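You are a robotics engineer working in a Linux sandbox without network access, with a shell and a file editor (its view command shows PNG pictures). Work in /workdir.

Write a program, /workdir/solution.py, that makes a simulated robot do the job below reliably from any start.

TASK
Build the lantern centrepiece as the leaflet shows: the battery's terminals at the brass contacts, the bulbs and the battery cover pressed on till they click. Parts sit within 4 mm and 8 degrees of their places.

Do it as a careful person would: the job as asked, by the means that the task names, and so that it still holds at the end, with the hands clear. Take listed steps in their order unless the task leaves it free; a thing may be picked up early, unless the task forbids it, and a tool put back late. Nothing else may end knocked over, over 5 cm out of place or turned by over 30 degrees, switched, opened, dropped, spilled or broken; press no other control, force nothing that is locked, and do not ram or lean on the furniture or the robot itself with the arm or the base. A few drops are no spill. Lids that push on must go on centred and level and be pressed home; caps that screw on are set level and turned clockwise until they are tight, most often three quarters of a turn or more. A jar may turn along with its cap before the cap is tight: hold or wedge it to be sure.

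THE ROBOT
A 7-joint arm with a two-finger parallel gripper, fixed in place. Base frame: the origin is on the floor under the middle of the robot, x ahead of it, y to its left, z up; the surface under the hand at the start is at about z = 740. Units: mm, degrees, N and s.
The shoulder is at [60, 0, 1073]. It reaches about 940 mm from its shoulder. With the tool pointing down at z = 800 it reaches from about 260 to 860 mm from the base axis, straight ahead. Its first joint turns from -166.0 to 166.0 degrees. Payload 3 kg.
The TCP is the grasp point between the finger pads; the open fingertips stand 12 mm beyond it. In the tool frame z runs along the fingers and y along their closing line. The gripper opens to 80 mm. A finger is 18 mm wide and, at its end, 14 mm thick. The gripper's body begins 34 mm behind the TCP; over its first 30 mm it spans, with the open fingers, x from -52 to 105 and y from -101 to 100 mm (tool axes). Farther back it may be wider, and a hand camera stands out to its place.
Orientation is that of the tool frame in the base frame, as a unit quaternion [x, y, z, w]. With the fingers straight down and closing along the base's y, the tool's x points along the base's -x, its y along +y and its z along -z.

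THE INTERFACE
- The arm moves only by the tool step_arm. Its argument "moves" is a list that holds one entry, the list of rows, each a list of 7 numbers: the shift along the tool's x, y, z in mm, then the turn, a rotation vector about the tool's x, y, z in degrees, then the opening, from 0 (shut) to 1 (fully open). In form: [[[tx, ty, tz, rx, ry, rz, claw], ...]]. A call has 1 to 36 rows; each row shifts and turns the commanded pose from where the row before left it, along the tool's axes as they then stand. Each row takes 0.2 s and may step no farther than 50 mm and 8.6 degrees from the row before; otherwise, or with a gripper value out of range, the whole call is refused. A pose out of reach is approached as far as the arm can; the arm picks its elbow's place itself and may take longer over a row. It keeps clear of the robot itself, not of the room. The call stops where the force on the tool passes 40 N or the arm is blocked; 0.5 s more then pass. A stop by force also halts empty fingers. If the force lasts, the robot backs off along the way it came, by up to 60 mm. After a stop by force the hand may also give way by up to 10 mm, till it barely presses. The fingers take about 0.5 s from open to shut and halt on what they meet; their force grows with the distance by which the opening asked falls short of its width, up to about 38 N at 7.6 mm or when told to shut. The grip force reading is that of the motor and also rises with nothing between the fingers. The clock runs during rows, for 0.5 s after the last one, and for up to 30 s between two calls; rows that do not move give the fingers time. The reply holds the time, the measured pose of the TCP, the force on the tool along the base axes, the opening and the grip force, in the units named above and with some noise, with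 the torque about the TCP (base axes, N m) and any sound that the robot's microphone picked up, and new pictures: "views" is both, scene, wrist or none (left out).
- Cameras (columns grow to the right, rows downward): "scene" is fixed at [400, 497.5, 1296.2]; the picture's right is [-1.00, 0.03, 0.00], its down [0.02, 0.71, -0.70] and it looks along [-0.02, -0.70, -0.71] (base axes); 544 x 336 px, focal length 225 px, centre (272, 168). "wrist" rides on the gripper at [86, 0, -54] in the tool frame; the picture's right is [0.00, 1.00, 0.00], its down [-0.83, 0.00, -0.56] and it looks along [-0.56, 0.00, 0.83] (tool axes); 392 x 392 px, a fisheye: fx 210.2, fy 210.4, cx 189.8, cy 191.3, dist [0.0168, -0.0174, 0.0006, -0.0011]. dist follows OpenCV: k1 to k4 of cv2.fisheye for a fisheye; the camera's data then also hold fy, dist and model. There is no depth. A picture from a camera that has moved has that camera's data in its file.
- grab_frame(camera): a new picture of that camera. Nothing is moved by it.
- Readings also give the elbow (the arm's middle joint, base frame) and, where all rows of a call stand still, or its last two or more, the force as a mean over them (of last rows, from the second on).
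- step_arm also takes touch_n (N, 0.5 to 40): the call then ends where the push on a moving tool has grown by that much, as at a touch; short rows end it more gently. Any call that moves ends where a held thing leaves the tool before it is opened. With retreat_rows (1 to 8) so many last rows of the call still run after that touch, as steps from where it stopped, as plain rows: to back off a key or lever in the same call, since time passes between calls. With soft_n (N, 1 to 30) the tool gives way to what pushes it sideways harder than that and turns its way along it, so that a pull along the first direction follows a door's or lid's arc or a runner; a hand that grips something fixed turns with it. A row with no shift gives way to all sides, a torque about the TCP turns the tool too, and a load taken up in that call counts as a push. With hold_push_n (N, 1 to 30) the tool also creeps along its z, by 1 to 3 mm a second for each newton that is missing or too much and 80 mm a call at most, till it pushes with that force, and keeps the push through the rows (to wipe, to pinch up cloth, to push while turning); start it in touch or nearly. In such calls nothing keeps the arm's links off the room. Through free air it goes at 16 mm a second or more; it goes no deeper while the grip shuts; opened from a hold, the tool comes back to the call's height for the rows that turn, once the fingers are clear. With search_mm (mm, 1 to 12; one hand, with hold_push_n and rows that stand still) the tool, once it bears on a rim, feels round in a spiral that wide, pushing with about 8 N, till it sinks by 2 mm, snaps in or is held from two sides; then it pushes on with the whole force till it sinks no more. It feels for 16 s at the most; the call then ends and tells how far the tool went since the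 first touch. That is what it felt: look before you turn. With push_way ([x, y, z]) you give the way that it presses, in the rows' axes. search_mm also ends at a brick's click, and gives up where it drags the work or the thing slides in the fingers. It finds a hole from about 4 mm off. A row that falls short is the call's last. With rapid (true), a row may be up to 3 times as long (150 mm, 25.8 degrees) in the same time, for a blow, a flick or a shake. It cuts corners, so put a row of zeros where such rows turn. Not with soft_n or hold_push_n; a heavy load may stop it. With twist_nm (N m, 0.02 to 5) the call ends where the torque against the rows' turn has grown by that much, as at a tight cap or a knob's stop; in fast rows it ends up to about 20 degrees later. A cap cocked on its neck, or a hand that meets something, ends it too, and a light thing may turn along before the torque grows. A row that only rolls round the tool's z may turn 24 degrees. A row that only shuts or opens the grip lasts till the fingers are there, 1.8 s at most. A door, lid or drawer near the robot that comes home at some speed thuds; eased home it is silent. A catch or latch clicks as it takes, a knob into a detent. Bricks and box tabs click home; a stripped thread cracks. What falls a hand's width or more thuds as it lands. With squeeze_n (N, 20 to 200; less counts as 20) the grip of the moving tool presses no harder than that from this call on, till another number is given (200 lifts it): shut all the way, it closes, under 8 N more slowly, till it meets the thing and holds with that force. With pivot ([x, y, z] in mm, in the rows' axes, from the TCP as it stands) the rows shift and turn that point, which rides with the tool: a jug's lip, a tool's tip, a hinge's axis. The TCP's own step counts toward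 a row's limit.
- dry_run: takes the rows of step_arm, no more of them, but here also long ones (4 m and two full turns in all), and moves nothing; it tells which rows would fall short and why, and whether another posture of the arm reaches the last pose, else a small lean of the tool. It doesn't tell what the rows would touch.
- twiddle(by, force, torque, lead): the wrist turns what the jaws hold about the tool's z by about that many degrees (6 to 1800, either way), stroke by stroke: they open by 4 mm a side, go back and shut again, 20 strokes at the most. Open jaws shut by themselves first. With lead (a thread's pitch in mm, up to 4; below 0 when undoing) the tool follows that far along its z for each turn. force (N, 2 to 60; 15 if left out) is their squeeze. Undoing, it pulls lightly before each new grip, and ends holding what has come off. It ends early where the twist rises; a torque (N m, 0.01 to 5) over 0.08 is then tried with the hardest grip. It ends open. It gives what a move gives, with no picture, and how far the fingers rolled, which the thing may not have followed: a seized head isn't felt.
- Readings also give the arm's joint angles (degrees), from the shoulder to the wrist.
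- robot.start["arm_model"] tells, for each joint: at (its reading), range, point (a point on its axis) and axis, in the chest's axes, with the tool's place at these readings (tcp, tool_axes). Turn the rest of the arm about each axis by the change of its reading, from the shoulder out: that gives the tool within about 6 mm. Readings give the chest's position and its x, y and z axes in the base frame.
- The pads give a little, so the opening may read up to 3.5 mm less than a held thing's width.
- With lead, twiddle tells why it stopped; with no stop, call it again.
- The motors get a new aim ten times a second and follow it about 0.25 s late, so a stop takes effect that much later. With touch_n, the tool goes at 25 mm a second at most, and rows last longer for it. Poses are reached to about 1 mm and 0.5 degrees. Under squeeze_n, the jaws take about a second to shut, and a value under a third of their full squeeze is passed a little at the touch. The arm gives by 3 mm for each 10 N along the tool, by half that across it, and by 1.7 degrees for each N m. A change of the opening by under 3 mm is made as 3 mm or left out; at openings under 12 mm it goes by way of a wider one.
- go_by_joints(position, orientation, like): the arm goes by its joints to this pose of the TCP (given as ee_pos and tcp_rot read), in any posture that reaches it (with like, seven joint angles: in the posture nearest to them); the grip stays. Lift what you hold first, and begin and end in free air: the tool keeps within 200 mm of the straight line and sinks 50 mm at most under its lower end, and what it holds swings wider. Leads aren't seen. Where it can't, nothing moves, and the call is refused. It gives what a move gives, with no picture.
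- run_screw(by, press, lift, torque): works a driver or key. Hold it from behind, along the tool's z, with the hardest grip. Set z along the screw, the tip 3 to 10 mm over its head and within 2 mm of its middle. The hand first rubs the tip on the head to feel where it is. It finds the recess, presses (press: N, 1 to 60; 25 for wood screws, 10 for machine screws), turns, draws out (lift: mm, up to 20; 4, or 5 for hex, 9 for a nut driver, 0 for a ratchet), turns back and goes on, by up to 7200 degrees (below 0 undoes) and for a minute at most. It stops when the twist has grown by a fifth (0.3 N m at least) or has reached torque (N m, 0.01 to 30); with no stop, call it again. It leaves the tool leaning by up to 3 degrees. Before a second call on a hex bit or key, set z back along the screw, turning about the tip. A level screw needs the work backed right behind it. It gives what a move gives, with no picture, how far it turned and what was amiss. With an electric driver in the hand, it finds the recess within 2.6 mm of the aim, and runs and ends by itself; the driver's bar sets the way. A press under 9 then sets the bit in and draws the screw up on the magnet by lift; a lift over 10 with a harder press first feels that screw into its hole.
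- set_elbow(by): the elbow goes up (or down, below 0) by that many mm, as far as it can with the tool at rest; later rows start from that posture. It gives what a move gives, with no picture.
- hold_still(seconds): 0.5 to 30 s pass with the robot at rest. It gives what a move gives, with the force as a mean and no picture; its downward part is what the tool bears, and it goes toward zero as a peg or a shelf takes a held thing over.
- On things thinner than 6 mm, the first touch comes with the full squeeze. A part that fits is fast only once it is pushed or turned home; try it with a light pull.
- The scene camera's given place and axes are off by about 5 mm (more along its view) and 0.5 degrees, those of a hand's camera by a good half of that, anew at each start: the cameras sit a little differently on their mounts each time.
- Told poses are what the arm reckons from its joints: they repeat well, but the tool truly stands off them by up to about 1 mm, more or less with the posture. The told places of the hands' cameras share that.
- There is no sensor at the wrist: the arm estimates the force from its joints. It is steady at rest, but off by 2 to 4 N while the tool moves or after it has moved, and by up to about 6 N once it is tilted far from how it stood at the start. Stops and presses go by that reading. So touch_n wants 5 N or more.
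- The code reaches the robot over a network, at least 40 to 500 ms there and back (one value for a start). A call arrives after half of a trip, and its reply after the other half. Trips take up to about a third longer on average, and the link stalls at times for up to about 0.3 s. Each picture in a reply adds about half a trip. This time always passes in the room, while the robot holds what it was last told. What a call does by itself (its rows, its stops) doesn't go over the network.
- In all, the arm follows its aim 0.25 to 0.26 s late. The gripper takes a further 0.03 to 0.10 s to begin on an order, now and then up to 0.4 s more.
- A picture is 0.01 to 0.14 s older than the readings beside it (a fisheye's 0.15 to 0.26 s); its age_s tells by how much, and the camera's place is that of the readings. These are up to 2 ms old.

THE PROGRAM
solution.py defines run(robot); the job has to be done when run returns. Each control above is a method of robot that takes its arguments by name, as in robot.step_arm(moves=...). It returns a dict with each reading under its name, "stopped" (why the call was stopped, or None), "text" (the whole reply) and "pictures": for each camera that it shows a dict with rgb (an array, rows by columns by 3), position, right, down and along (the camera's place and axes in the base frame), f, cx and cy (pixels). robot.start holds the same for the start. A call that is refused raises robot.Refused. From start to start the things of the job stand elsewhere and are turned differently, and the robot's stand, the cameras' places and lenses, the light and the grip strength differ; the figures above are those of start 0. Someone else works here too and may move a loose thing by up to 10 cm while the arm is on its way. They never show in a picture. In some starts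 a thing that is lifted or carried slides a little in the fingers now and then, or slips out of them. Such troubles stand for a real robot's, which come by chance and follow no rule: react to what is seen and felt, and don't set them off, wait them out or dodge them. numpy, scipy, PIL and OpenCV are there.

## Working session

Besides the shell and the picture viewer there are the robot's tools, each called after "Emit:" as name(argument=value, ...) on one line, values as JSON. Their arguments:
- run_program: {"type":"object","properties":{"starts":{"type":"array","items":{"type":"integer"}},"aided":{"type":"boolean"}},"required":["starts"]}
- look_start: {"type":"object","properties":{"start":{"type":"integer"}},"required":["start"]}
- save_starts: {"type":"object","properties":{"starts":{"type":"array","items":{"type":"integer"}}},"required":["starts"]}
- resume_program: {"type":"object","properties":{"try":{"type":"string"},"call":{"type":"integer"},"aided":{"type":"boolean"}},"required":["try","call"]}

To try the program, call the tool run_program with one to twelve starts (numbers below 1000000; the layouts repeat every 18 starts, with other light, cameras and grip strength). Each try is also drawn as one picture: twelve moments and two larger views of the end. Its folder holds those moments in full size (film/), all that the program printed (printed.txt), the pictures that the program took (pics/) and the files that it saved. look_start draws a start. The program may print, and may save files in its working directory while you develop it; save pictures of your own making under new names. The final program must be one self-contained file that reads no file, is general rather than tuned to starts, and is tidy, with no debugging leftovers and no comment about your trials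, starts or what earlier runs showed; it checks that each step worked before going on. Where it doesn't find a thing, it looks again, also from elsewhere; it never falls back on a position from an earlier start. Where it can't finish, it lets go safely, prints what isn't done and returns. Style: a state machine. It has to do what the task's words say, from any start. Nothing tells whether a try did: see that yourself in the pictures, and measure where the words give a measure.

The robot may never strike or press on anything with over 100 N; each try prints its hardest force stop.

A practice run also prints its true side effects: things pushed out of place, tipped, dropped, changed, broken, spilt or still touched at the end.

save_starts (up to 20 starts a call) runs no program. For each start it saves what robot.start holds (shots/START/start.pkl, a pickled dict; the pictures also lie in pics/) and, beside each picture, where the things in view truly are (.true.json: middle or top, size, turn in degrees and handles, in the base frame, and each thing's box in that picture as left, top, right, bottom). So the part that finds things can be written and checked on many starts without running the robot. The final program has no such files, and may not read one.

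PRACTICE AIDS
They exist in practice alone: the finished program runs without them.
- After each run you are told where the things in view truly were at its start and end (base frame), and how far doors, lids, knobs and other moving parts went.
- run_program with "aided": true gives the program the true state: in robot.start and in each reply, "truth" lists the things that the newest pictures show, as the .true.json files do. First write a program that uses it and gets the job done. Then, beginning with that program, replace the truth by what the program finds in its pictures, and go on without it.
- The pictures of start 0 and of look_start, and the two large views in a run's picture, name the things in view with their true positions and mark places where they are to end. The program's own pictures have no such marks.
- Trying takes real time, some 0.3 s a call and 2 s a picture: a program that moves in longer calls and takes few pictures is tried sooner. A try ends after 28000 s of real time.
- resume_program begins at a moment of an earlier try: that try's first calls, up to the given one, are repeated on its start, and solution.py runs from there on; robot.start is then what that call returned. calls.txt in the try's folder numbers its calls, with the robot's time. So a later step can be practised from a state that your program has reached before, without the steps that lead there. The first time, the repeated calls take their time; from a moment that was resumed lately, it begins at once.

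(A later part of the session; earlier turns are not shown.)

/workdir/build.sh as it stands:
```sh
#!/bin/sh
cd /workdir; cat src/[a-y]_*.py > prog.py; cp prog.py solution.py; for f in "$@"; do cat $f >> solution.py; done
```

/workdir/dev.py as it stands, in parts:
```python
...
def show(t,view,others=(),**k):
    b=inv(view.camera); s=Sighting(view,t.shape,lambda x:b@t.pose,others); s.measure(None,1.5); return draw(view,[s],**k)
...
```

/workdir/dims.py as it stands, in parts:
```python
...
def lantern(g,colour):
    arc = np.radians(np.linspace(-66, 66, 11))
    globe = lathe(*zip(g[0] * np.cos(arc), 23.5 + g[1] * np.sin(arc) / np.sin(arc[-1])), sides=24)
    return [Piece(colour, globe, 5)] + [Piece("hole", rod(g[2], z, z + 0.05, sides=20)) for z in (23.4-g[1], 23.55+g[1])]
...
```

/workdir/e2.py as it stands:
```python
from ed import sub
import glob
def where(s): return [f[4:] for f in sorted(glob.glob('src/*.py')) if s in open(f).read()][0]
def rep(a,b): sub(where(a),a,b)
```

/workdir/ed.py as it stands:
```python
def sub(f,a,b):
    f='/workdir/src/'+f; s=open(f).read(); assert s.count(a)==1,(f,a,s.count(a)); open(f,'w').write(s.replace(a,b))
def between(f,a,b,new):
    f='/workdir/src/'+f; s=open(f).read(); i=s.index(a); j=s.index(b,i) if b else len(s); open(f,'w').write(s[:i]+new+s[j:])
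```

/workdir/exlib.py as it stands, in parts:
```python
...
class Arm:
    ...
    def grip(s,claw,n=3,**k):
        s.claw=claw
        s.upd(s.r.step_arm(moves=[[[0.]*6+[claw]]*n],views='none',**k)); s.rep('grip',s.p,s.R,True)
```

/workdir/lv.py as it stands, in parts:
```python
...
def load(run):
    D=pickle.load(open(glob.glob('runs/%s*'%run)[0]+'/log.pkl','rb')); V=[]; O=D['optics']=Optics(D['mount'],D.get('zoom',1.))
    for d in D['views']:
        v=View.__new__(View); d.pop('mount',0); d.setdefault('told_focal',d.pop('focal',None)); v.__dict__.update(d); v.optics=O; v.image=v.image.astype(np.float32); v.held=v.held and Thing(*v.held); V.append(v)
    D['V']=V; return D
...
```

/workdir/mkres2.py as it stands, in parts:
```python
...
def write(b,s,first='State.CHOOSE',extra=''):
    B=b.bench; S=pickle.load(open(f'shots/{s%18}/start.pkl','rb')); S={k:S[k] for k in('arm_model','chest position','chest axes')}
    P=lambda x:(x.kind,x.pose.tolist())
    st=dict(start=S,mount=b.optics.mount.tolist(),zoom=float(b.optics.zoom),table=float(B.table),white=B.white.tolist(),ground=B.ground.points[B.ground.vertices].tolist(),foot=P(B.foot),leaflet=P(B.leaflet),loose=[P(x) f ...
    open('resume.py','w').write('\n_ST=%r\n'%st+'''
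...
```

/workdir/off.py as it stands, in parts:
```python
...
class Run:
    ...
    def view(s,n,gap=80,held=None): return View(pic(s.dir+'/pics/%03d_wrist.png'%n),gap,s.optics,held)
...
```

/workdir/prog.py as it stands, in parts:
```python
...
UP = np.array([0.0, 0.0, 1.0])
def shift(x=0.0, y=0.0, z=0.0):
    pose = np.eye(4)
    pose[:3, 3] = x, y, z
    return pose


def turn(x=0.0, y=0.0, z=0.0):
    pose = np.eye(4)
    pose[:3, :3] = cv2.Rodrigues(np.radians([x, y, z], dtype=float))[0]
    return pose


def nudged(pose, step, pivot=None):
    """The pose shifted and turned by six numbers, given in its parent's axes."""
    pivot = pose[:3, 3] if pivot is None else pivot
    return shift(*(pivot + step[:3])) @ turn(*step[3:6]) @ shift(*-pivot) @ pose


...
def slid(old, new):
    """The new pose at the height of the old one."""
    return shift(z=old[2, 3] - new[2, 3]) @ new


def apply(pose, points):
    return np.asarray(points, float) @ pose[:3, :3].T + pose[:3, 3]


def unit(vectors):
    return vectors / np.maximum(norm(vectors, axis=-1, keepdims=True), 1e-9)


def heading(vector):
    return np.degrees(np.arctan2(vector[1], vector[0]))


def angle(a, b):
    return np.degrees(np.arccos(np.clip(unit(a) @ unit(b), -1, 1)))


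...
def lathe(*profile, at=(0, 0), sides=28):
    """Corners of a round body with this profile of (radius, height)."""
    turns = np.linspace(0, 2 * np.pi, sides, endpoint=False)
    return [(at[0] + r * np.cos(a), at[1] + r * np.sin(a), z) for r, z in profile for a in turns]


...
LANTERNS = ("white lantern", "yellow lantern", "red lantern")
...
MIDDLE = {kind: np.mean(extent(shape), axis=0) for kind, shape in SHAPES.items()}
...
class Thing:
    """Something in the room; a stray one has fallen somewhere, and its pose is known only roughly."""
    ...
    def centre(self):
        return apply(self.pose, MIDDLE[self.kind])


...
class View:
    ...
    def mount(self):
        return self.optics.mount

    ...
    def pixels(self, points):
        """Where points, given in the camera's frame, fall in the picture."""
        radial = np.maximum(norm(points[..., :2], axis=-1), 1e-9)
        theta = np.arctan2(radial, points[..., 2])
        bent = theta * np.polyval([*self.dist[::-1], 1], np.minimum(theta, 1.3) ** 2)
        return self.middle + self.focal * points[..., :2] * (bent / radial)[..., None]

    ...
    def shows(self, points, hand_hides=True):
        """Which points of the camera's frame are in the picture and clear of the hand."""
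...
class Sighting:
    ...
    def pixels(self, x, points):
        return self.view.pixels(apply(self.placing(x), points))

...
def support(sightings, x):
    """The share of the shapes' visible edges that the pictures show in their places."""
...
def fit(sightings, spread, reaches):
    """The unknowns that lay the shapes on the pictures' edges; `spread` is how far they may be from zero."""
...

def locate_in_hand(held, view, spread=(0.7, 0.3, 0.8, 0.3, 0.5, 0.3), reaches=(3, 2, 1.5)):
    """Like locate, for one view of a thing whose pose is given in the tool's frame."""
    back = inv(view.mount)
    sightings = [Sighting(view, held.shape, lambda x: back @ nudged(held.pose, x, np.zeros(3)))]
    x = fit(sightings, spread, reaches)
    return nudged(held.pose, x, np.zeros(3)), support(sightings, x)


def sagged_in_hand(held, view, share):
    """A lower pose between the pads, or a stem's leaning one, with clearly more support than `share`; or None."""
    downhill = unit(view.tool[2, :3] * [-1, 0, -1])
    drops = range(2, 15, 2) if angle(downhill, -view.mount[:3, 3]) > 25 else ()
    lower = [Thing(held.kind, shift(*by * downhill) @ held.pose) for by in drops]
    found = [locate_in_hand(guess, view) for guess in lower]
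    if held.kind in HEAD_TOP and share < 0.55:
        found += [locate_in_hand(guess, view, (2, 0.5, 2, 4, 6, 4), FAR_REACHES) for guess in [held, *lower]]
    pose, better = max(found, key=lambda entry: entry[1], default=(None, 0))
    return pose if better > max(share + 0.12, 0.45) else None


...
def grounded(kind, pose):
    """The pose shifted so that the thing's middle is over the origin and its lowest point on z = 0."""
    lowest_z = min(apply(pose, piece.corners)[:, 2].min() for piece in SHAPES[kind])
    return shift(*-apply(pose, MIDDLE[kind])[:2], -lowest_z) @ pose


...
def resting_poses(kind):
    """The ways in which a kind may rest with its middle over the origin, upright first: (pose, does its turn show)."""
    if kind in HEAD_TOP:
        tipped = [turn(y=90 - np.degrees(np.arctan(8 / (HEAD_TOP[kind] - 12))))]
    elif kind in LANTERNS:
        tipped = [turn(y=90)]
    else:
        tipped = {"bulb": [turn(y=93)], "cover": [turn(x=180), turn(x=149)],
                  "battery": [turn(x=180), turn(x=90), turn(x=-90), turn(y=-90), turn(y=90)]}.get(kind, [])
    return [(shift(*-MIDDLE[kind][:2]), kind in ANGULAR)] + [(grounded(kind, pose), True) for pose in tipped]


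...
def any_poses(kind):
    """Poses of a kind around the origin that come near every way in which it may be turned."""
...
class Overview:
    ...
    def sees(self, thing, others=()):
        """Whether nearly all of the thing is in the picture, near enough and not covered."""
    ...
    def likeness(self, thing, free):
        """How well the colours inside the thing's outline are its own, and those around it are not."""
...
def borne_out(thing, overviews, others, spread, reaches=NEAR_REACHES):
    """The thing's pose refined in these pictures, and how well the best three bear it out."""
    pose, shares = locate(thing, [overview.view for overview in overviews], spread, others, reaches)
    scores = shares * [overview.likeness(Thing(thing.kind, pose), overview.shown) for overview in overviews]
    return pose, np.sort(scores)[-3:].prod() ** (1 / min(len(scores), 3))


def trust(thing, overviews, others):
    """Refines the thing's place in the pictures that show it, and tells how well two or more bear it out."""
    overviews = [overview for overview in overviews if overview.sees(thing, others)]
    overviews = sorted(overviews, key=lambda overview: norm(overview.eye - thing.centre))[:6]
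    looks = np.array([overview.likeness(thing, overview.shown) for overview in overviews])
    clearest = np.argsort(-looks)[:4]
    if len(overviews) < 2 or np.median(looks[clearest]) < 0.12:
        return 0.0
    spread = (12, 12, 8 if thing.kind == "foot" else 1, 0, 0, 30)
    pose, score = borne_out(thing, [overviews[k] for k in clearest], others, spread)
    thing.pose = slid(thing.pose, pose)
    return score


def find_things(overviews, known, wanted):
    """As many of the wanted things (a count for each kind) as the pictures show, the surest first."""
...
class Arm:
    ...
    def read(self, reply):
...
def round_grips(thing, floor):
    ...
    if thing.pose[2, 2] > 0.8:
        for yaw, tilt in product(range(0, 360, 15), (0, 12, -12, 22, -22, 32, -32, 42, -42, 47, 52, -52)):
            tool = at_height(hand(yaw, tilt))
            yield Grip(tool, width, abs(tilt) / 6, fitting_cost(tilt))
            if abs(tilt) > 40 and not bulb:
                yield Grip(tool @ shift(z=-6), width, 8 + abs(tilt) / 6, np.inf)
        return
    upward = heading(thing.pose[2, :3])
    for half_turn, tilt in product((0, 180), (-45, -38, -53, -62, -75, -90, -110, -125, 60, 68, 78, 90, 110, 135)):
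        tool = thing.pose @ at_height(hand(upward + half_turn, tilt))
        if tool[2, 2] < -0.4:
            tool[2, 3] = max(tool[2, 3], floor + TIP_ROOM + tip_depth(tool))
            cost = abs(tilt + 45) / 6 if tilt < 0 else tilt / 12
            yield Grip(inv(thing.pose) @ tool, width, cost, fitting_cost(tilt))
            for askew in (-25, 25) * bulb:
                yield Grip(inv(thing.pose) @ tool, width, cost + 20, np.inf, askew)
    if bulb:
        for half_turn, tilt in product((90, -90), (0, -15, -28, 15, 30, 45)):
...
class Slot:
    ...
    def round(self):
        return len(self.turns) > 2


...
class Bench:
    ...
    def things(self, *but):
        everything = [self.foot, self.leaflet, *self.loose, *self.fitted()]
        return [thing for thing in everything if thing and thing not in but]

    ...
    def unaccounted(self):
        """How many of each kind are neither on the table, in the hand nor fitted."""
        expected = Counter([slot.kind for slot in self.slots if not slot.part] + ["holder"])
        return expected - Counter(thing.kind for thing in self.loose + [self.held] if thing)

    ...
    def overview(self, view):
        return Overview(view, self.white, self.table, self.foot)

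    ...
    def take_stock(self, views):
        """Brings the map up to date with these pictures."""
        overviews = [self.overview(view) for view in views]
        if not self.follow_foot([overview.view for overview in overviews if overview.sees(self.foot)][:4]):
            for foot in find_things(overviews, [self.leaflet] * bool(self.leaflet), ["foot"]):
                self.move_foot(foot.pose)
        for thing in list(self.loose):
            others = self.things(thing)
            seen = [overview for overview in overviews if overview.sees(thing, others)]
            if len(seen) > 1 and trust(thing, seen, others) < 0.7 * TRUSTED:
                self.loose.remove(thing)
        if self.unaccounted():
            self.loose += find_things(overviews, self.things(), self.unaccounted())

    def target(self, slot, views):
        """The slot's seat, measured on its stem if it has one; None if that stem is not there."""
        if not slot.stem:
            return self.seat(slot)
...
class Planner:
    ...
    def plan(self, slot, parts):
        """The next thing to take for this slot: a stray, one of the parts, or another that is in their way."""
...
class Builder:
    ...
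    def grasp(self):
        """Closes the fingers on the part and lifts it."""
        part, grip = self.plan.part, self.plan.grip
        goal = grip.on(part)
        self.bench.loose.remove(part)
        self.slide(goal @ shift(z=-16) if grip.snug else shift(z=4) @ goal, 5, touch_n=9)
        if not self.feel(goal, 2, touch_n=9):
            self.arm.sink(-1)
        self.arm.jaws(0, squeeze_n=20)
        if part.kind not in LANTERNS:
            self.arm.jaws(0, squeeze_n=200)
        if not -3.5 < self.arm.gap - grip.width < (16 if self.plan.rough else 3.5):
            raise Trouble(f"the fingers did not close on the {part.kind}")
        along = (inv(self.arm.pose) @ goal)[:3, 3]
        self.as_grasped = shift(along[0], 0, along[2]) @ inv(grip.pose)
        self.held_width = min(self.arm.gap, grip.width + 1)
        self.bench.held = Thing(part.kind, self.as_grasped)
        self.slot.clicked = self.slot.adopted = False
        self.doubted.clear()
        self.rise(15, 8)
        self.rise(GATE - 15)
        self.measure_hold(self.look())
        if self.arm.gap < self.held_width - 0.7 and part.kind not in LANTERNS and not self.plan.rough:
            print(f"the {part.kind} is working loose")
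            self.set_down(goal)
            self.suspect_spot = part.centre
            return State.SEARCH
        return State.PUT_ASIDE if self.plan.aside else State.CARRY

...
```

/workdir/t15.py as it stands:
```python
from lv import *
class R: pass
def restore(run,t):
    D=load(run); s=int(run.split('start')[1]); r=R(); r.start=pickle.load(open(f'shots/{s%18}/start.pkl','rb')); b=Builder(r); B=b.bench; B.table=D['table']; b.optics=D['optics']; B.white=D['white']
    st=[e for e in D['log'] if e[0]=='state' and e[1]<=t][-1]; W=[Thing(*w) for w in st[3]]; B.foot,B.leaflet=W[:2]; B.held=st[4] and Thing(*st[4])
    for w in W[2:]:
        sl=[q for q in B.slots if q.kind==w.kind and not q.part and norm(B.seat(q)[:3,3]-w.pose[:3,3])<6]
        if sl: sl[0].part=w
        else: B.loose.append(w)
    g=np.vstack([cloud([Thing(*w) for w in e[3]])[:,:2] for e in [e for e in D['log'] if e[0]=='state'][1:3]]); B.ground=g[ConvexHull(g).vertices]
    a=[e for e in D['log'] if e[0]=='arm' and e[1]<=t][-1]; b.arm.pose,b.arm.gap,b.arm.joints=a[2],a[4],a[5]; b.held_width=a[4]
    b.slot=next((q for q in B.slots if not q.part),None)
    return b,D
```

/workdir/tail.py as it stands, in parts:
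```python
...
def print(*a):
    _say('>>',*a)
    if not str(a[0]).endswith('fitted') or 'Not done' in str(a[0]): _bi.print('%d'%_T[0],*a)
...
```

View /workdir/v/a.png

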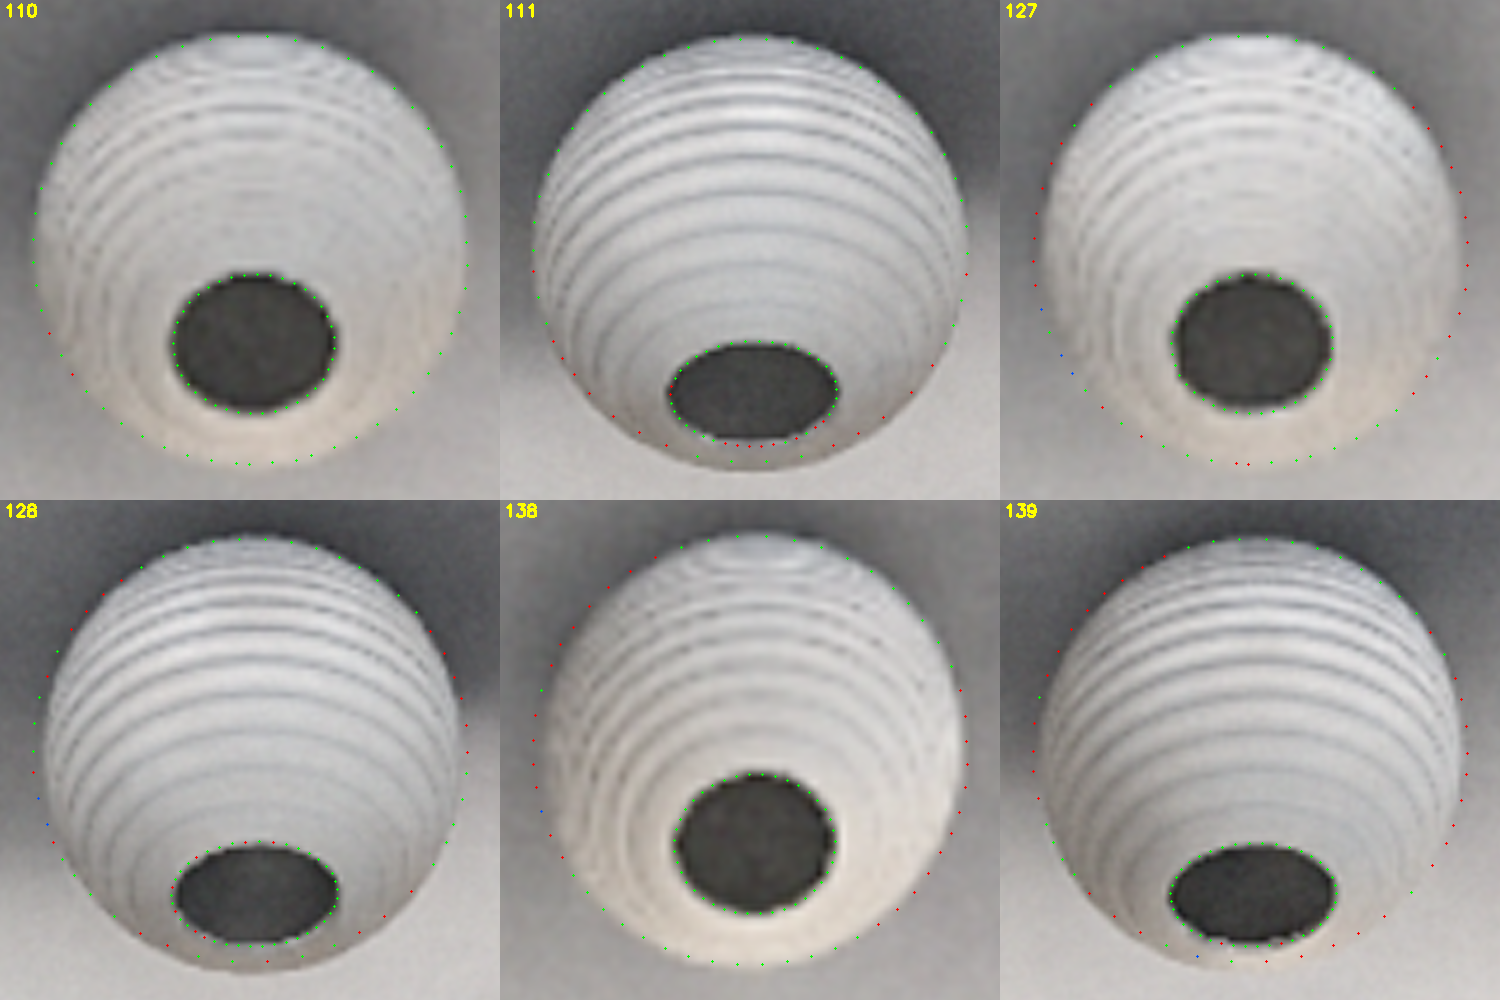

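```bash
cd /workdir && export OMP_NUM_THREADS=1 OPENBLAS_NUM_THREADS=1 && cat > t65.py <<'EOF'
"""collects in-hand views of lanterns with the truth"""
from lv import *
out=[]
for f in sorted(glob.glob('runs/02[6-9]*/log.pkl')+glob.glob('runs/03*/log.pkl')):
    run=f.split('/')[1]; D=load(run)
    for e in D['log']:
        if e[0]=='hold' and 'lantern' in e[2]:
            v=D['V'][e[5][0]]; c=Thing(e[2],v.tool@e[3]).centre
            T=[t for t in v.truth or [] if 'small' in t['name'] and norm(np.array(t['centre'])-c)<30]
            if T: v.truth=None; v.image=v.image.astype(np.uint8); out.append((run,v,Thing(e[2],e[3]),np.array(T[0]['centre'])-c,T[0]['tilt'],v.held.centre-c))
pickle.dump(out,open('v/lh.pkl','wb')); print(len(out))
for run,v,h,d,tilt,m in out:
    if (norm(d)>2.5 or norm(m)>2.5 or tilt>3) and not(run=='034_start223' and v.idx>137) and not(run=='034_start214' and 115<v.idx<126): print(run,v.idx,h.kind,'true',d.round(1),tilt,'measured',m.round(1),'tool tilt %.0f'%angle(v.tool[:3,2],-UP))
EOF
python t65.py
```

```text
644
027_start107 126 white lantern true [ -0.3   0.3 -13.9] 0 measured [0.  0.1 0.2] tool tilt 0
027_start107 127 white lantern true [ -0.1  -0.5 -13.8] 1 measured [  0.1   0.1 -12.2] tool tilt 0
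027_start110 104 white lantern true [-0.  -0.9  0.7] 0 measured [ -0.    0.  -12.3] tool tilt 22
027_start110 105 white lantern true [ 0.2 -0.1 13.3] 0 measured [0.  0.  0.5] tool tilt 22
027_start110 106 white lantern true [-0.3 -0.4 13.5] 0 measured [0.  0.  0.4] tool tilt 22
027_start116 96 white lantern true [  0.8   1.3 -12. ] 2 measured [-0.  -0.1 -0.2] tool tilt 0
027_start116 97 white lantern true [  1.2   1.5 -11.8] 2 measured [0.1 0.1 0.3] tool tilt 0
027_start116 127 red lantern true [-0.8  0.5 -2.6] 0 measured [-0.1 -0.1 -0.5] tool tilt 0
029_start122 115 white lantern true [ 1.  -0.5 -2.3] 0 measured [ 0.1 -0.1  0. ] tool tilt 12
031_start204 113 yellow lantern true [-4.8  1.   0.8] 0 measured [-0.   0.   0.1] tool tilt 12
031_start204 114 yellow lantern true [-4.3  0.9  1.4] 0 measured [ 0. -0. -0.] tool tilt 12
034_start212 126 red lantern true [-2.8  0.4 -0. ] 1 measured [-0.1 -0.  -0.1] tool tilt 0
034_start212 127 red lantern true [-2.8 -0.2 -0.4] 1 measured [-0.1 -0.  -0. ] tool tilt 0
034_start214 113 white lantern true [ -0.3   0.  -18.1] 3 measured [0.1 0.2 0.1] tool tilt 0
034_start214 114 white lantern true [ -0.5   0.5 -17.6] 3 measured [0.1 0.3 0.1] tool tilt 0
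034_start214 115 white lantern true [ -0.3  -0.3 -18. ] 2 measured [0.  0.3 0.3] tool tilt 0
034_start214 126 white lantern true [ -0.3  -0.8 -16.8] 5 measured [0.2 0.  0.1] tool tilt 0
034_start218 116 white lantern true [1.5 0.8 0.5] 0 measured [ -0.    0.1 -12.3] tool tilt 22
034_start218 117 white lantern true [ 0.2  0.4 13.2] 1 measured [ 0.  -0.   1.1] tool tilt 22
034_start218 118 white lantern true [-0.8 -0.3 12.9] 1 measured [ 0.  -0.   0.9] tool tilt 22
```

```bash
cd /workdir && sed -n 1,150p src/b_view.py; sed -n '/^def stray_spots/,/^def find_leaflet/p' src/c_find.py; sed -n '/^def find_things/,/^def stray_spots/p' src/c_find.py | tail -12
```

```text
# ---------------------------------------------------------------- pictures

@dataclass
class Optics:
    """How the hand camera sits on the tool, and its focal length as a share of the told one."""
    mount: np.ndarray
    zoom: float = 1.0


class View:
    """One picture of the hand camera, with the poses of the tool and of what it held."""

    def __init__(self, picture, gap, optics, held=None):
        self.image = np.asarray(picture["rgb"], np.float32)
        self.told_focal = np.array([picture["f"], picture["fy"]])
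        self.middle = np.array([picture["cx"], picture["cy"]])
        self.dist = picture["dist"]
        told = shift(*picture["position"])
        axes = np.array([picture["right"], picture["down"], picture["along"]]).T
        told[:3, :3] = Rotation.from_matrix(axes).as_matrix()
        self.tool = told @ inv(MOUNT)
        self.gap, self.optics = gap, optics
        self.held = held and Thing(held.kind, self.tool @ held.pose)

    @property
    def focal(self):
        return self.optics.zoom * self.told_focal

    @property
    def mount(self):
        return self.optics.mount

    @property
    def camera(self):
        return self.tool @ self.mount

    def pixels(self, points):
        """Where points, given in the camera's frame, fall in the picture."""
        radial = np.maximum(norm(points[..., :2], axis=-1), 1e-9)
        theta = np.arctan2(radial, points[..., 2])
        bent = theta * np.polyval([*self.dist[::-1], 1], np.minimum(theta, 1.3) ** 2)
        return self.middle + self.focal * points[..., :2] * (bent / radial)[..., None]

    def rays(self, pixels):
        """The directions, in the camera's frame, that these pixels look along."""
        flat = (np.asarray(pixels, float) - self.middle) / self.focal
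        theta = bent = norm(flat, axis=-1, keepdims=True)
        for _ in range(3):
            theta = bent / np.polyval([*self.dist[::-1], 1], theta ** 2)
        return np.concatenate([unit(flat) * np.sin(theta), np.cos(theta)], axis=-1)

    def on_level(self, pixels, z):
        """Where the rays of these pixels meet the level z."""
        eye, rays = self.camera[:3, 3], self.rays(pixels) @ self.camera[:3, :3].T
        return eye + rays * (z - eye[2]) / np.minimum(rays[..., 2:], -0.02)

    def shows(self, points, hand_hides=True):
        """Which points of the camera's frame are in the picture and clear of the hand."""
        pixels = self.pixels(points)
        shown = ((pixels > 4) & (pixels < np.array(self.image.shape[1::-1]) - 5)).all(1)
        shown &= norm(pixels - self.middle, axis=1) < 1.02 * self.focal[0]
        if hand_hides:
            beyond = apply(self.mount, 1000 * unit(points))
            for piece in hand_shape(round(self.gap)):
                shown &= ~piece.hides(self.mount[:3, 3], beyond, 1.0)
        return shown

    def edge_offsets(self, pixels, normals, contrast, reach):
        """How far along its normal the nearest clear edge lies from each pixel, and its strength."""
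        steps = np.arange(-reach - 1.5, reach + 1.51, 0.25)
        sideways = normals[:, ::-1] * [1, -1]
        profile = 0
        for side in (-0.8, 0, 0.8):
            at = ((pixels + side * sideways)[:, None] + normals[:, None] * steps[:, None]).astype(np.float32)
            profile = profile + cv2.remap(self.image, at[..., 0], at[..., 1], cv2.INTER_CUBIC) / 3
        slope, steps = (profile[:, :-6] - profile[:, 6:]) / 1.5, steps[3:-3]
        strength = np.where(contrast.any(1)[:, None], (slope * contrast[:, None]).sum(2), norm(slope, axis=2) / 1.7)
        before, here, after = strength[:, :-2], strength[:, 1:-1], strength[:, 2:]
        peaks = np.where((here >= before) & (here > after), here, 0)
        best = (peaks * np.exp(-(steps[1:-1] / reach) ** 2)).argmax(1)
        before, here, after, peak = (a[np.arange(len(best)), best] for a in (before, here, after, peaks))
        fine = 0.5 * (before - after) / np.minimum(before - 2 * here + after, -1e-6)
        return steps[best + 1] + 0.25 * np.clip(fine, -1, 1), peak


# Weights of red, green and blue by which a colour stands out; other colours take any edge.
CONTRAST = {"wood": (0.8, 0, -0.8), "hole": (-0.5, -0.4, -0.1), "black": (-0.33, -0.33, -0.33),
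            "red": (0.7, -0.4, -0.3), "yellow": (0.4, 0.4, -0.8), "paper": (0.5, 0.3, 0.2)}
# Pixels; far more than one edge point's scatter, since neighbours err alike.
EDGE_NOISE = 1.8
# Pixels within which the rounds of a fit look for edges, from a good guess and from a poor one.
NEAR_REACHES, FAR_REACHES = (4, 2.5, 1.5), (12, 8, 5, 3, 2, 1.5)


class Sighting:
    """A shape in one view; placing(x) is its pose in the camera's frame for the unknowns x."""

    def __init__(self, view, shape, placing, others=(), hand_hides=True):
        self.view, self.shape, self.placing = view, shape, placing
        self.others, self.hand_hides = others, hand_hides

    def pixels(self, x, points):
        return self.view.pixels(apply(self.placing(x), points))

    def measure(self, x, reach):
        pose = self.placing(x)
        eye = inv(pose)[:3, 3]
        found = []
        for piece in (piece for piece in self.shape if piece.colour):
            points, tangents, crease = piece.outline(eye)
            keep = np.ones(len(points), bool)
            for other in self.shape:
                if other is not piece:
                    keep &= ~other.hides(eye, points)
            contrast = np.outer(~crease, CONTRAST.get(piece.colour, (0, 0, 0)))
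            found.append(np.hstack([points, tangents, contrast])[keep])
        found = np.vstack(found)
        seen = apply(pose, found[:, :3])
        keep = self.view.shows(seen, self.hand_hides)
        keep &= ~hidden(self.view.camera[:3, 3], apply(self.view.camera, seen), self.others)
        self.points, tangents, contrast = np.hsplit(found[keep], 3)
        self.found = self.normals = np.zeros((0, 2))
        self.strength = np.zeros(0)
        if keep.any():
            pixels = self.pixels(x, self.points)
            along = unit(self.pixels(x, self.points + 0.1 * tangents) - pixels)
            self.normals = along[:, ::-1] * [1, -1]
            offsets, self.strength = self.view.edge_offsets(pixels, self.normals, contrast, reach)
            self.found = pixels + self.normals * offsets[:, None]
        self.clear = self.strength > 2.0

    def errors(self, x):
        return ((self.pixels(x, self.points) - self.found) * self.normals).sum(1)[self.clear]


class ZoomedSighting(Sighting):
    """A sighting whose last unknown is the error of the focal length, in per cent."""

    def pixels(self, x, points):
        return self.view.middle + (1 + x[-1] / 100) * (super().pixels(x, points) - self.view.middle)


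def support(sightings, x):
    """The share of the shapes' visible edges that the pictures show in their places."""
    agreement = 0.0
    for sighting in sightings:
        sighting.measure(x, 3)
        agreement += np.exp(-sighting.errors(x) ** 2) @ np.minimum(sighting.strength[sighting.clear] / 6, 1)
    return agreement / max(sum(len(sighting.points) for sighting in sightings), 20)

def stray_spots(kind, overviews, known):
    """Places where the rays to unexplained patches of this kind meet, the best attested first."""
    rays = [(overview.eye, ray) for overview in overviews for ray in overview.stray_rays(kind, known)]
    spots = np.zeros((0, 3))
    for (eye, ray), (other_eye, other_ray) in combinations(rays, 2):
        along = np.linalg.lstsq(np.c_[ray, -other_ray], other_eye - eye, rcond=None)[0]
        ends = eye + along[0] * ray, other_eye + along[1] * other_ray
        if angle(ray, other_ray) > 12 and norm(ends[0] - ends[1]) < 8 and -5 < ends[0][2] - overviews[0].table < 150:
            spots = np.vstack([spots, np.mean(ends, axis=0)])
    while len(spots):
        apart = norm(spots[:, None] - spots, axis=2)
        thickest = apart[(apart < 12).sum(1).argmax()]
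        yield spots[thickest < 12].mean(0)
        spots = spots[thickest > 30]


def find_stray(kind, spot, overviews, known, foot):
    """A thing of this kind that lies near the spot at any height and lean, or None."""
    def merit(entry):
        """Poses that neither float nor sink in are preferred."""
        points = apply(entry[0], skin(kind))
        return entry[1] * (1 if -4 < (points[:, 2] - floor_under(points, foot)).min() < 6 else 0.6)

    if len(overviews) < 2:
        return None
    spot = next((better for better in stray_spots(kind, overviews, known) if norm(better - spot) < 25), spot)
    guesses = [Thing(kind, shift(*spot) @ pose) for pose in any_poses(kind)]
    guesses.sort(key=lambda guess: -sum(overview.likeness(guess, overview.shown) for overview in overviews))
    for count in (30, 6):
        found = [borne_out(guess, overviews, known, (8, 8, 8, 25, 25, 25), reaches)
                 for guess, reaches in product(guesses[:count], (NEAR_REACHES, FAR_REACHES))]
        found.sort(key=merit, reverse=True)
        guesses = [Thing(kind, pose, stray=True) for pose, _ in found]
    return guesses[0] if found[0][1] > 0.8 * TRUSTED else None


def find_leaflet(overviews):
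        scores = [trust(guess, overviews, known + found) for guess in guesses]
        for k in np.argsort(scores)[::-1]:
            guess = guesses[k]
            if scores[k] > TRUSTED and wanted[guess.kind] > 0 and not any(overlap(guess, t) for t in known + found):
                found.append(guess)
                wanted[guess.kind] -= 1
        if not +wanted:
            break
    return found


def stray_spots(kind, overviews, known):
```

```bash
cd /workdir && export OMP_NUM_THREADS=1 OPENBLAS_NUM_THREADS=1 && cat > t66.py <<'EOF'
from t15 import *
b,D=restore('034_start223',919); B=b.bench
for idx in ([115,116,117],[133,134,135],[158,159,160],[183,184,185],[204,205,206],[209,210,211],[235,236,237],[260,261,262]):
    V=[D['V'][i] for i in idx]; b,_=restore('034_start223',V[0].t) if 0 else (b,0)
    st=[e for e in D['log'] if e[0]=='state' and e[1]<=V[0].t][-1]; known=[Thing(*w) for w in st[3]]
    T=[t for t in V[0].truth if 'white' in t['name'] and t['tilt']>5][0]; known=[k for k in known if norm(k.centre-T['centre'])>15]
    O=[B.overview(v) for v in V]; t0=time.time()
    F=find_things(O,known,['white lantern']); t1=time.time()
    f=F[0] if F else None
    print(idx,T['centre'],f and (f.centre.round(),'tilt %.0f head %.0f'%(angle(f.pose[:3,2],UP),heading(f.pose[:3,2])),'%.2f'%borne_out(f,O,known,(.1,)*6)[1]),'%.1fs'%(t1-t0))
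    if len(sys.argv)>1:
        R=[borne_out(Thing('white lantern',shift(*T['centre'])@p),O,known,(3,3,1,20,20,20)) for p in any_poses('white lantern')]
        R.sort(key=lambda e:-e[1]); print('      ',['%.0f/%.0f %.2f'%(angle(p[:3,2],UP),heading(p[:3,2]),s) for p,s in R[:7]],'%.1fs'%(time.time()-t1))
EOF
python t66.py 1
```

```text
[115, 116, 117] [624.0, -191.0, 766.0] (array([ 623., -191.,  767.]), 'tilt 90 head 79', '0.37') 0.4s
       ['44/36 0.59', '45/37 0.59', '44/37 0.59', '39/53 0.49', '98/158 0.47', '82/-22 0.47', '61/-4 0.46'] 1.7s
[133, 134, 135] [624.0, -191.0, 766.0] (array([ 623., -191.,  767.]), 'tilt 90 head -59', '0.50') 0.3s
       ['44/37 0.75', '44/37 0.75', '44/37 0.75', '62/-0 0.51', '40/16 0.51', '91/-59 0.50', '92/123 0.50'] 1.7s
[158, 159, 160] [578.0, -203.0, 766.0] (array([ 578., -203.,  767.]), 'tilt 90 head 70', '0.42') 0.4s
       ['43/89 0.81', '44/89 0.81', '43/89 0.81', '61/117 0.49', '91/113 0.49', '90/-70 0.48', '31/69 0.47'] 1.7s
[183, 184, 185] [526.0, -189.0, 766.0] (array([ 526., -188.,  767.]), 'tilt 90 head -83', '0.41') 0.2s
       ['44/50 0.77', '44/50 0.77', '45/49 0.77', '55/61 0.51', '33/74 0.50', '62/84 0.47', '113/180 0.47'] 1.6s
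[204, 205, 206] [636.0, -187.0, 766.0] (array([ 635., -187.,  767.]), 'tilt 90 head 44', '0.37') 0.3s
       ['43/114 0.80', '43/114 0.80', '45/114 0.79', '41/118 0.69', '87/-70 0.47', '55/144 0.47', '93/110 0.46'] 1.6s
[209, 210, 211] [636.0, -187.0, 766.0] (array([ 636., -187.,  767.]), 'tilt 90 head -105', '0.40') 0.4s
       ['43/113 0.77', '43/113 0.77', '44/113 0.76', '35/134 0.47', '59/98 0.47', '72/-66 0.47', '66/139 0.46'] 1.7s
[235, 236, 237] [528.0, -191.0, 766.0] (array([ 530., -192.,  764.]), 'tilt 0 head -169', '0.36') 0.2s
       ['46/20 0.76', '46/20 0.76', '46/20 0.76', '46/19 0.76', '48/27 0.66', '42/-12 0.50', '93/-88 0.47'] 1.7s
[260, 261, 262] [719.0, 163.0, 766.0] (array([718., 164., 767.]), 'tilt 90 head -38', '0.49') 0.4s
       ['44/50 0.60', '46/51 0.59', '45/50 0.59', '44/50 0.59', '95/-84 0.48', '84/-32 0.46', '79/-21 0.46'] 1.8s
```

```bash
cd /workdir && export OMP_NUM_THREADS=1 OPENBLAS_NUM_THREADS=1 && cat > e3.py <<'EOF'
from e2 import *
rep('''        tipped = [turn(y=90)]
    else:''','''        tipped = [turn(y=45), turn(y=90)]
    else:''')
rep('''def trust(thing, overviews, others):
    """Refines the thing's place in the pictures that show it, and tells how well two or more bear it out."""
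    overviews = [overview for overview in overviews if overview.sees(thing, others)]
    overviews = sorted(overviews, key=lambda overview: norm(overview.eye - thing.centre))[:6]
    looks = np.array([overview.likeness(thing, overview.shown) for overview in overviews])
    clearest = np.argsort(-looks)[:4]
    if len(overviews) < 2 or np.median(looks[clearest]) < 0.12:
        return 0.0
    spread = (12, 12, 8 if thing.kind == "foot" else 1, 0, 0, 30)
    pose, score = borne_out(thing, [overviews[k] for k in clearest], others, spread)
    thing.pose = slid(thing.pose, pose)
    return score
''','''def clearest(thing, overviews, others):
    """The two to four near pictures that show the thing best, or none."""
    overviews = [overview for overview in overviews if overview.sees(thing, others)]
    overviews = sorted(overviews, key=lambda overview: norm(overview.eye - thing.centre))[:6]
    looks = np.array([overview.likeness(thing, overview.shown) for overview in overviews])
    order = np.argsort(-looks)[:4]
    return [overviews[k] for k in order] if len(order) > 1 and np.median(looks[order]) > 0.12 else []


def trust(thing, overviews, others):
    """Refines the thing's place in the pictures that show it, and tells how well they bear it out."""
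    overviews = clearest(thing, overviews, others)
    if not overviews:
        return 0.0
    pose, score = borne_out(thing, overviews, others, (12, 12, 8 if thing.kind == "foot" else 1, 0, 0, 30))
    thing.pose = slid(thing.pose, pose)
    return score


def find_lean(lantern, overviews, others):
    """Tries every lean for a lantern that is tipped or fits poorly, since its outline is much the same in all."""
    overviews = clearest(lantern, overviews, others)
    if not overviews:
        return
    _, score = borne_out(lantern, overviews, others, (1, 1, 1, 0, 0, 1))
    upright = lantern.pose[2, 2] > 0.98
    if upright and score > 0.55:
        return
    poses = [lantern.pose] + [shift(*lantern.centre) @ pose for pose in any_poses(lantern.kind)]
    found = [borne_out(Thing(lantern.kind, pose), overviews, others, (3, 3, 1.5, 20, 20, 20)) for pose in poses]
    pose, better = max(found, key=lambda entry: entry[1])
    if better > score + 0.1 * upright:
        place = shift(*apply(pose, MIDDLE[lantern.kind])[:2], overviews[0].table)
        attitude = np.eye(4) if abs(pose[2, 2]) > 0.95 else pose @ turn(x=180 * (pose[2, 2] < 0))
        lantern.pose = place @ grounded(lantern.kind, attitude)
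''')
rep('''            self.loose += find_things(overviews, self.things(), self.unaccounted())
''','''            self.loose += find_things(overviews, self.things(), self.unaccounted())
        for thing in self.loose:
            if thing.kind in LANTERNS and not thing.stray:
                find_lean(thing, overviews, self.things(thing))
''')
rep('''    for half_turn, tilt in product((0, 180), (-45, -38, -53, -62, -75, -90, -110, -125, 60, 68, 78, 90, 110, 135)):
''','''    tilts = (-45, -38, -53, -62, -75, -90, -110, -125, 60, 68, 78, 90, 110, 135)
    for half_turn, tilt in product((0, 180), tilts if stem or bulb else (*tilts, -22, 0, 22, 42)):
''')
rep('''    x = fit(sightings, spread, reaches)
    return nudged(held.pose, x, np.zeros(3)), support(sightings, x)
''','''    x = fit(sightings, spread, reaches)
    pose, shares = nudged(held.pose, x, np.zeros(3)), [support(sightings, x)]
    if held.kind in LANTERNS:
        shares += dark_opening(back @ pose, view)
    return pose, np.mean(shares)
''')
rep('''def locate_in_hand(held''','''def dark_opening(pose, view):
    """For each end of a lantern (in the camera's frame) that shows, how much of it is darker than the paper."""
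    eye, shares = inv(pose)[:3, 3], []
    for z, outward in ((0, -1), (47, 1)):
        bore, paper = (apply(pose, lathe((radius, z))) for radius in (6, 11.5))
        shown = view.shows(bore) & view.shows(paper)
        if outward * unit(eye - z * UP)[2] > 0.2 and shown.sum() > 7:
            inner, outer = (view.image[..., 0][tuple(view.pixels(ring[shown]).round().astype(int).T[::-1])]
                            for ring in (bore, paper))
            shares.append(np.clip(3 * (1 - inner / (outer + 1)), 0, 1).mean())
    return shares


def locate_in_hand(held''')
rep('''    drops = range(2, 15, 2) if angle(downhill, -view.mount[:3, 3]) > 25 else ()
''','''    drops = range(2, 23 if held.kind in LANTERNS else 15, 2) if angle(downhill, -view.mount[:3, 3]) > 25 else ()
''')
EOF
python e3.py && ./build.sh && python lint.py && cat > t67.py <<'EOF'
from lv import *
H=pickle.load(open('v/lh.pkl','rb')); rng=np.random.default_rng(0); import collections
st=collections.defaultdict(list)
for run,v,h,d,tilt,m in H:
    if run=='034_start223' and v.idx>137: continue
    v.image=v.image.astype(np.float32); R=v.tool[:3,:3].T
    if d[2]>10: h=Thing(h.kind,shift(*R@[0,0,12.5])@h.pose); d=d-[0,0,12.5]
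    rel=round(heading([-h.pose[2,2],h.pose[0,2]]))
    pose,s=locate_in_hand(h,v); low=sagged_in_hand(h,v,s); got=R.T@(Thing(h.kind,pose if low is None else low).centre-h.centre)
    do=dark_opening(inv(v.mount)@pose,v)
    st[h.kind[0],rel//5*5].append((s,do[0] if do else -1))
    if abs(got[2]-d[2])>3 or norm(d)>5 and v.idx not in range(116,126): print(run,v.idx,h.kind,'rel',rel,'true',d.round(1),'got',got.round(1),'%.2f'%s,np.round(do,2))
    elif norm(d)<2.5 and rng.random()<.3:
        by=rng.uniform(4,13); h2=Thing(h.kind,shift(*R@[0,0,by])@h.pose); pose,s=locate_in_hand(h2,v); low=sagged_in_hand(h2,v,s); got=R.T@(Thing(h.kind,pose if low is None else low).centre-h.centre)
        st['fake',rel//5*5].append((abs(got[2]-d[2])<3,0))
for k in sorted(st): a=np.array(st[k],float); print(k,len(a),np.percentile(a,(0,10,50),axis=0).T.round(2).tolist() if k[0]!='fake' else a[:,0].mean().round(2))
EOF
python t67.py
```

```text
2176 lines
027_start107 126 white lantern rel 0 true [ -0.3   0.3 -13.9] got [  0.1   0.2 -12.1] 0.16 [0.09]
027_start107 127 white lantern rel 0 true [ -0.1  -0.5 -13.8] got [  0.1   0.1 -12.2] 0.12 [0.04]
027_start110 104 white lantern rel -22 true [-0.  -0.9  0.7] got [ -0.    0.  -12.3] 0.30 []
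027_start114 100 white lantern rel -22 true [ 0.5  0.2 -0.3] got [ -0.    0.  -16.4] 0.35 []
027_start116 96 white lantern rel 0 true [  0.8   1.3 -12. ] got [ 0.1  0.1 -9.9] 0.26 [0.2]
027_start116 97 white lantern rel 0 true [  1.2   1.5 -11.8] got [0.1 0.1 0.3] 0.67 [1.]
034_start214 113 white lantern rel 0 true [ -0.3   0.  -18.1] got [  0.1   0.7 -19. ] 0.21 [0.07]
034_start214 114 white lantern rel 0 true [ -0.5   0.5 -17.6] got [  0.1   0.1 -18.3] 0.20 [0.05]
034_start214 115 white lantern rel 0 true [ -0.3  -0.3 -18. ] got [  0.1   0.1 -18.3] 0.14 [0.06]
034_start214 126 white lantern rel 0 true [ -0.3  -0.8 -16.8] got [  0.4   0.2 -17.4] 0.20 [0.08]
034_start218 116 white lantern rel -22 true [1.5 0.8 0.5] got [ -0.    0.1 -12.3] 0.33 []
('fake', -25) 9 0.22
('fake', -15) 20 0.65
('fake', 0) 122 0.98
('fake', 20) 2 1.0
('r', 0) 113 [[0.41, 0.62, 0.78], [-1.0, -0.67, 1.0]]
('w', -25) 18 [[0.18, 0.29, 0.39], [-1.0, -1.0, -1.0]]
('w', -15) 21 [[0.4, 0.44, 0.52], [-1.0, -1.0, -1.0]]
('w', 0) 193 [[0.12, 0.56, 0.77], [-1.0, -1.0, 0.96]]
('y', -25) 3 [[0.42, 0.43, 0.46], [-1.0, -1.0, -1.0]]
('y', -15) 33 [[0.13, 0.33, 0.48], [-1.0, -1.0, -1.0]]
('y', 0) 174 [[0.4, 0.59, 0.78], [-1.0, -1.0, 0.99]]
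('y', 20) 6 [[0.8, 0.83, 0.9], [0.9, 0.94, 1.0]]
```

```bash
cd /workdir && export OMP_NUM_THREADS=1 OPENBLAS_NUM_THREADS=1 && cat > e3.py <<'EOF'
from e2 import *
s=open('src/b_view.py').read(); a=s.index('def dark_opening'); b=s.index('def locate_in_hand')
rep(s[a:b],'''def dark_opening(pose, view):
    """How much of a lantern's nearer opening is darker than the paper around it; middling if it does not show."""
    elevation = unit(inv(pose)[:3, 3] - MIDDLE[LANTERNS[0]])[2]
    rings = [apply(pose, lathe((radius, 47 * (elevation > 0)))) for radius in (6, 11.5)]
    shown = view.shows(rings[0]) & view.shows(rings[1])
    if abs(elevation) < 0.4 or shown.sum() < 8:
        return 0.3
    bore, paper = (view.image[..., 0].T[tuple(view.pixels(ring[shown]).round().astype(int).T)] for ring in rings)
    return np.clip(3 * (1 - bore / (paper + 1)), 0, 1).mean()


''')
rep('''    pose, shares = nudged(held.pose, x, np.zeros(3)), [support(sightings, x)]
    if held.kind in LANTERNS:
        shares += dark_opening(back @ pose, view)
    return pose, np.mean(shares)
''','''    pose, share = nudged(held.pose, x, np.zeros(3)), support(sightings, x)
    return pose, (share + dark_opening(back @ pose, view)) / 2 if held.kind in LANTERNS else share
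''')
EOF
python e3.py && ./build.sh && python lint.py && sed -i 's/do\[0\] if do else -1/do/' t67.py && python t67.py; python lv.py 027_start116 95:white 96:white 97:white; ./lg.sh 027_start116 0 2000 | grep -B3 -A12 "hold white lantern \[96\]"
```

```text
2172 lines
027_start107 126 white lantern rel 0 true [ -0.3   0.3 -13.9] got [  0.1   0.2 -12.1] 0.16 0.09
027_start107 127 white lantern rel 0 true [ -0.1  -0.5 -13.8] got [  0.1   0.1 -12.2] 0.12 0.04
027_start116 96 white lantern rel 0 true [  0.8   1.3 -12. ] got [ 0.1  0.1 -9.9] 0.26 0.2
027_start116 97 white lantern rel 0 true [  1.2   1.5 -11.8] got [0.1 0.1 0.3] 0.67 1.0
034_start214 113 white lantern rel 0 true [ -0.3   0.  -18.1] got [  0.1   0.7 -19. ] 0.21 0.07
034_start214 114 white lantern rel 0 true [ -0.5   0.5 -17.6] got [  0.1   0.1 -18.3] 0.20 0.05
034_start214 115 white lantern rel 0 true [ -0.3  -0.3 -18. ] got [  0.1   0.1 -18.3] 0.14 0.06
034_start214 126 white lantern rel 0 true [ -0.3  -0.8 -16.8] got [  0.4   0.2 -17.4] 0.20 0.08
('fake', -25) 9 0.0
('fake', -15) 12 0.33
('fake', 0) 130 0.96
('fake', 20) 2 1.0
('r', 0) 113 [[0.36, 0.53, 0.78], [0.3, 0.37, 1.0]]
('w', -25) 18 [[0.24, 0.29, 0.35], [0.3, 0.3, 0.3]]
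('w', -15) 21 [[0.35, 0.37, 0.41], [0.3, 0.3, 0.3]]
('w', 0) 193 [[0.12, 0.45, 0.76], [0.03, 0.3, 0.96]]
('y', -25) 3 [[0.36, 0.36, 0.38], [0.3, 0.3, 0.3]]
('y', -15) 33 [[0.22, 0.31, 0.39], [0.3, 0.3, 0.3]]
('y', 0) 174 [[0.35, 0.47, 0.78], [0.3, 0.3, 0.99]]
('y', 20) 6 [[0.8, 0.83, 0.9], [0.9, 0.94, 1.0]]
 641.4 GRASP call 417 white lantern
 650.1 hold white lantern [95] [-0.01 -0.04 0.17 -0.02 -0.03 0] sup 0.63 gap 51.0
 650.1 CARRY call 423 white lantern
 654.9 hold white lantern [96] [0.06 -0.03 0.15 -0.02 -0.02 0] sup 0.33 gap 50.0
 654.9 loc follow_foot foot [96] [0.27 -1.89 -0.12 0 0 0.17] sup [0.72]
 654.9 INSERT call 426 white lantern
 654.9 loc target short stem [96] [-0.13 -0.15 0 0.05 -0.04 0] sup [0.80]
 657.6 hold white lantern [97] [-0.15 0 -0.30 -0.01 0.03 0] sup 0.34 gap 50.0
 657.6 loc follow_foot foot [97] [-0.21 -0.40 -0.30 0 0 0] sup [0.79]
 657.6 loc target short stem [96, 97] [-0.18 0.02 -0.06 -0.02 -0.07 0] sup [0.80 0.80]
 664.4 ! stopped in row 16 [389.7 156.8 832.6] F [0.4 0.7 1.9] gap 49.8
 665.8 ! stopped in row 4 [389.9 157.2 832.3] F [1.0 1.6 0.8] gap 49.8
 668.4 CHECK call 435 white lantern
 670.6 loc follow_foot foot [98] [0.25 -0.13 -0.30 0 0 0.01] sup [0.78]
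 670.6 loc standing_proud white lantern [98] [0.40 0.70 0.09 0 0 0] sup [0.68]
 670.6 loc standing_proud white lantern [98] [-0.32 0.07 -2.56 0 0 0] sup [0.53]
```

View /workdir/v/a.png

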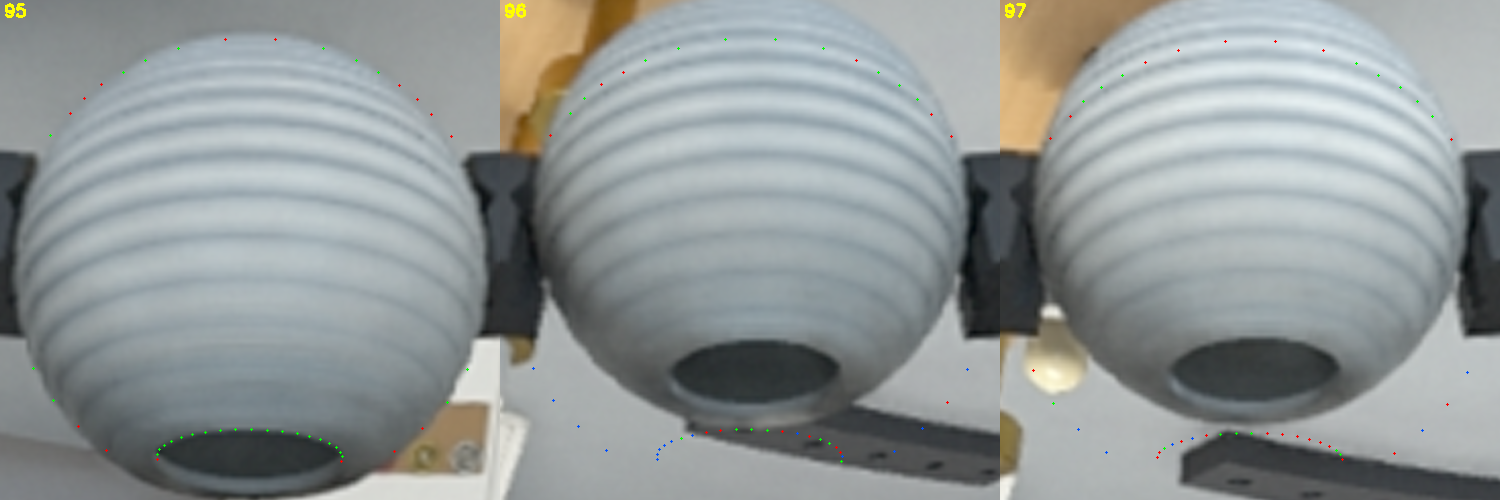

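```bash
cd /workdir && export OMP_NUM_THREADS=1 OPENBLAS_NUM_THREADS=1 && cat > e3.py <<'EOF'
from e2 import *
rep('''        if not -3.5 < self.arm.gap - grip.width < (16 if self.plan.rough else 3.5):
''','''        give = 5.5 if part.kind in LANTERNS else 3.5
        if not -give < self.arm.gap - grip.width < (16 if self.plan.rough else 3.5):
''')
EOF
python e3.py && ./build.sh && sed -i 's/B.ground=g\[ConvexHull(g).vertices\]/B.ground=ConvexHull(g)/' t15.py && cat > mkres3.py <<'EOF'
"""mkres3.py RUN t : resume tail for the state that ended at or before t, going on with a search round the hand"""
from mkres2 import write
from t15 import *
run,t=sys.argv[1],float(sys.argv[2]); b,D=restore(run,t)
write(b,int(run.split('start')[1]),sys.argv[3] if len(sys.argv)>3 else 'State.SEARCH','self.suspect_spot=self.arm.pose[:3,3]; self.surveys=1')
print([l.strip() for l in open(f'runs/{run}/calls.txt') if abs(float(l.split()[1])-t)<3])
EOF
python mkres3.py 034_start223 919 && ./build.sh tail.py resume.py
```

```text
['625 916.1 s go_by_joints', '626 917.5 s step_arm', '627 918.9 s step_arm', '628 921.3 s go_by_joints']
```

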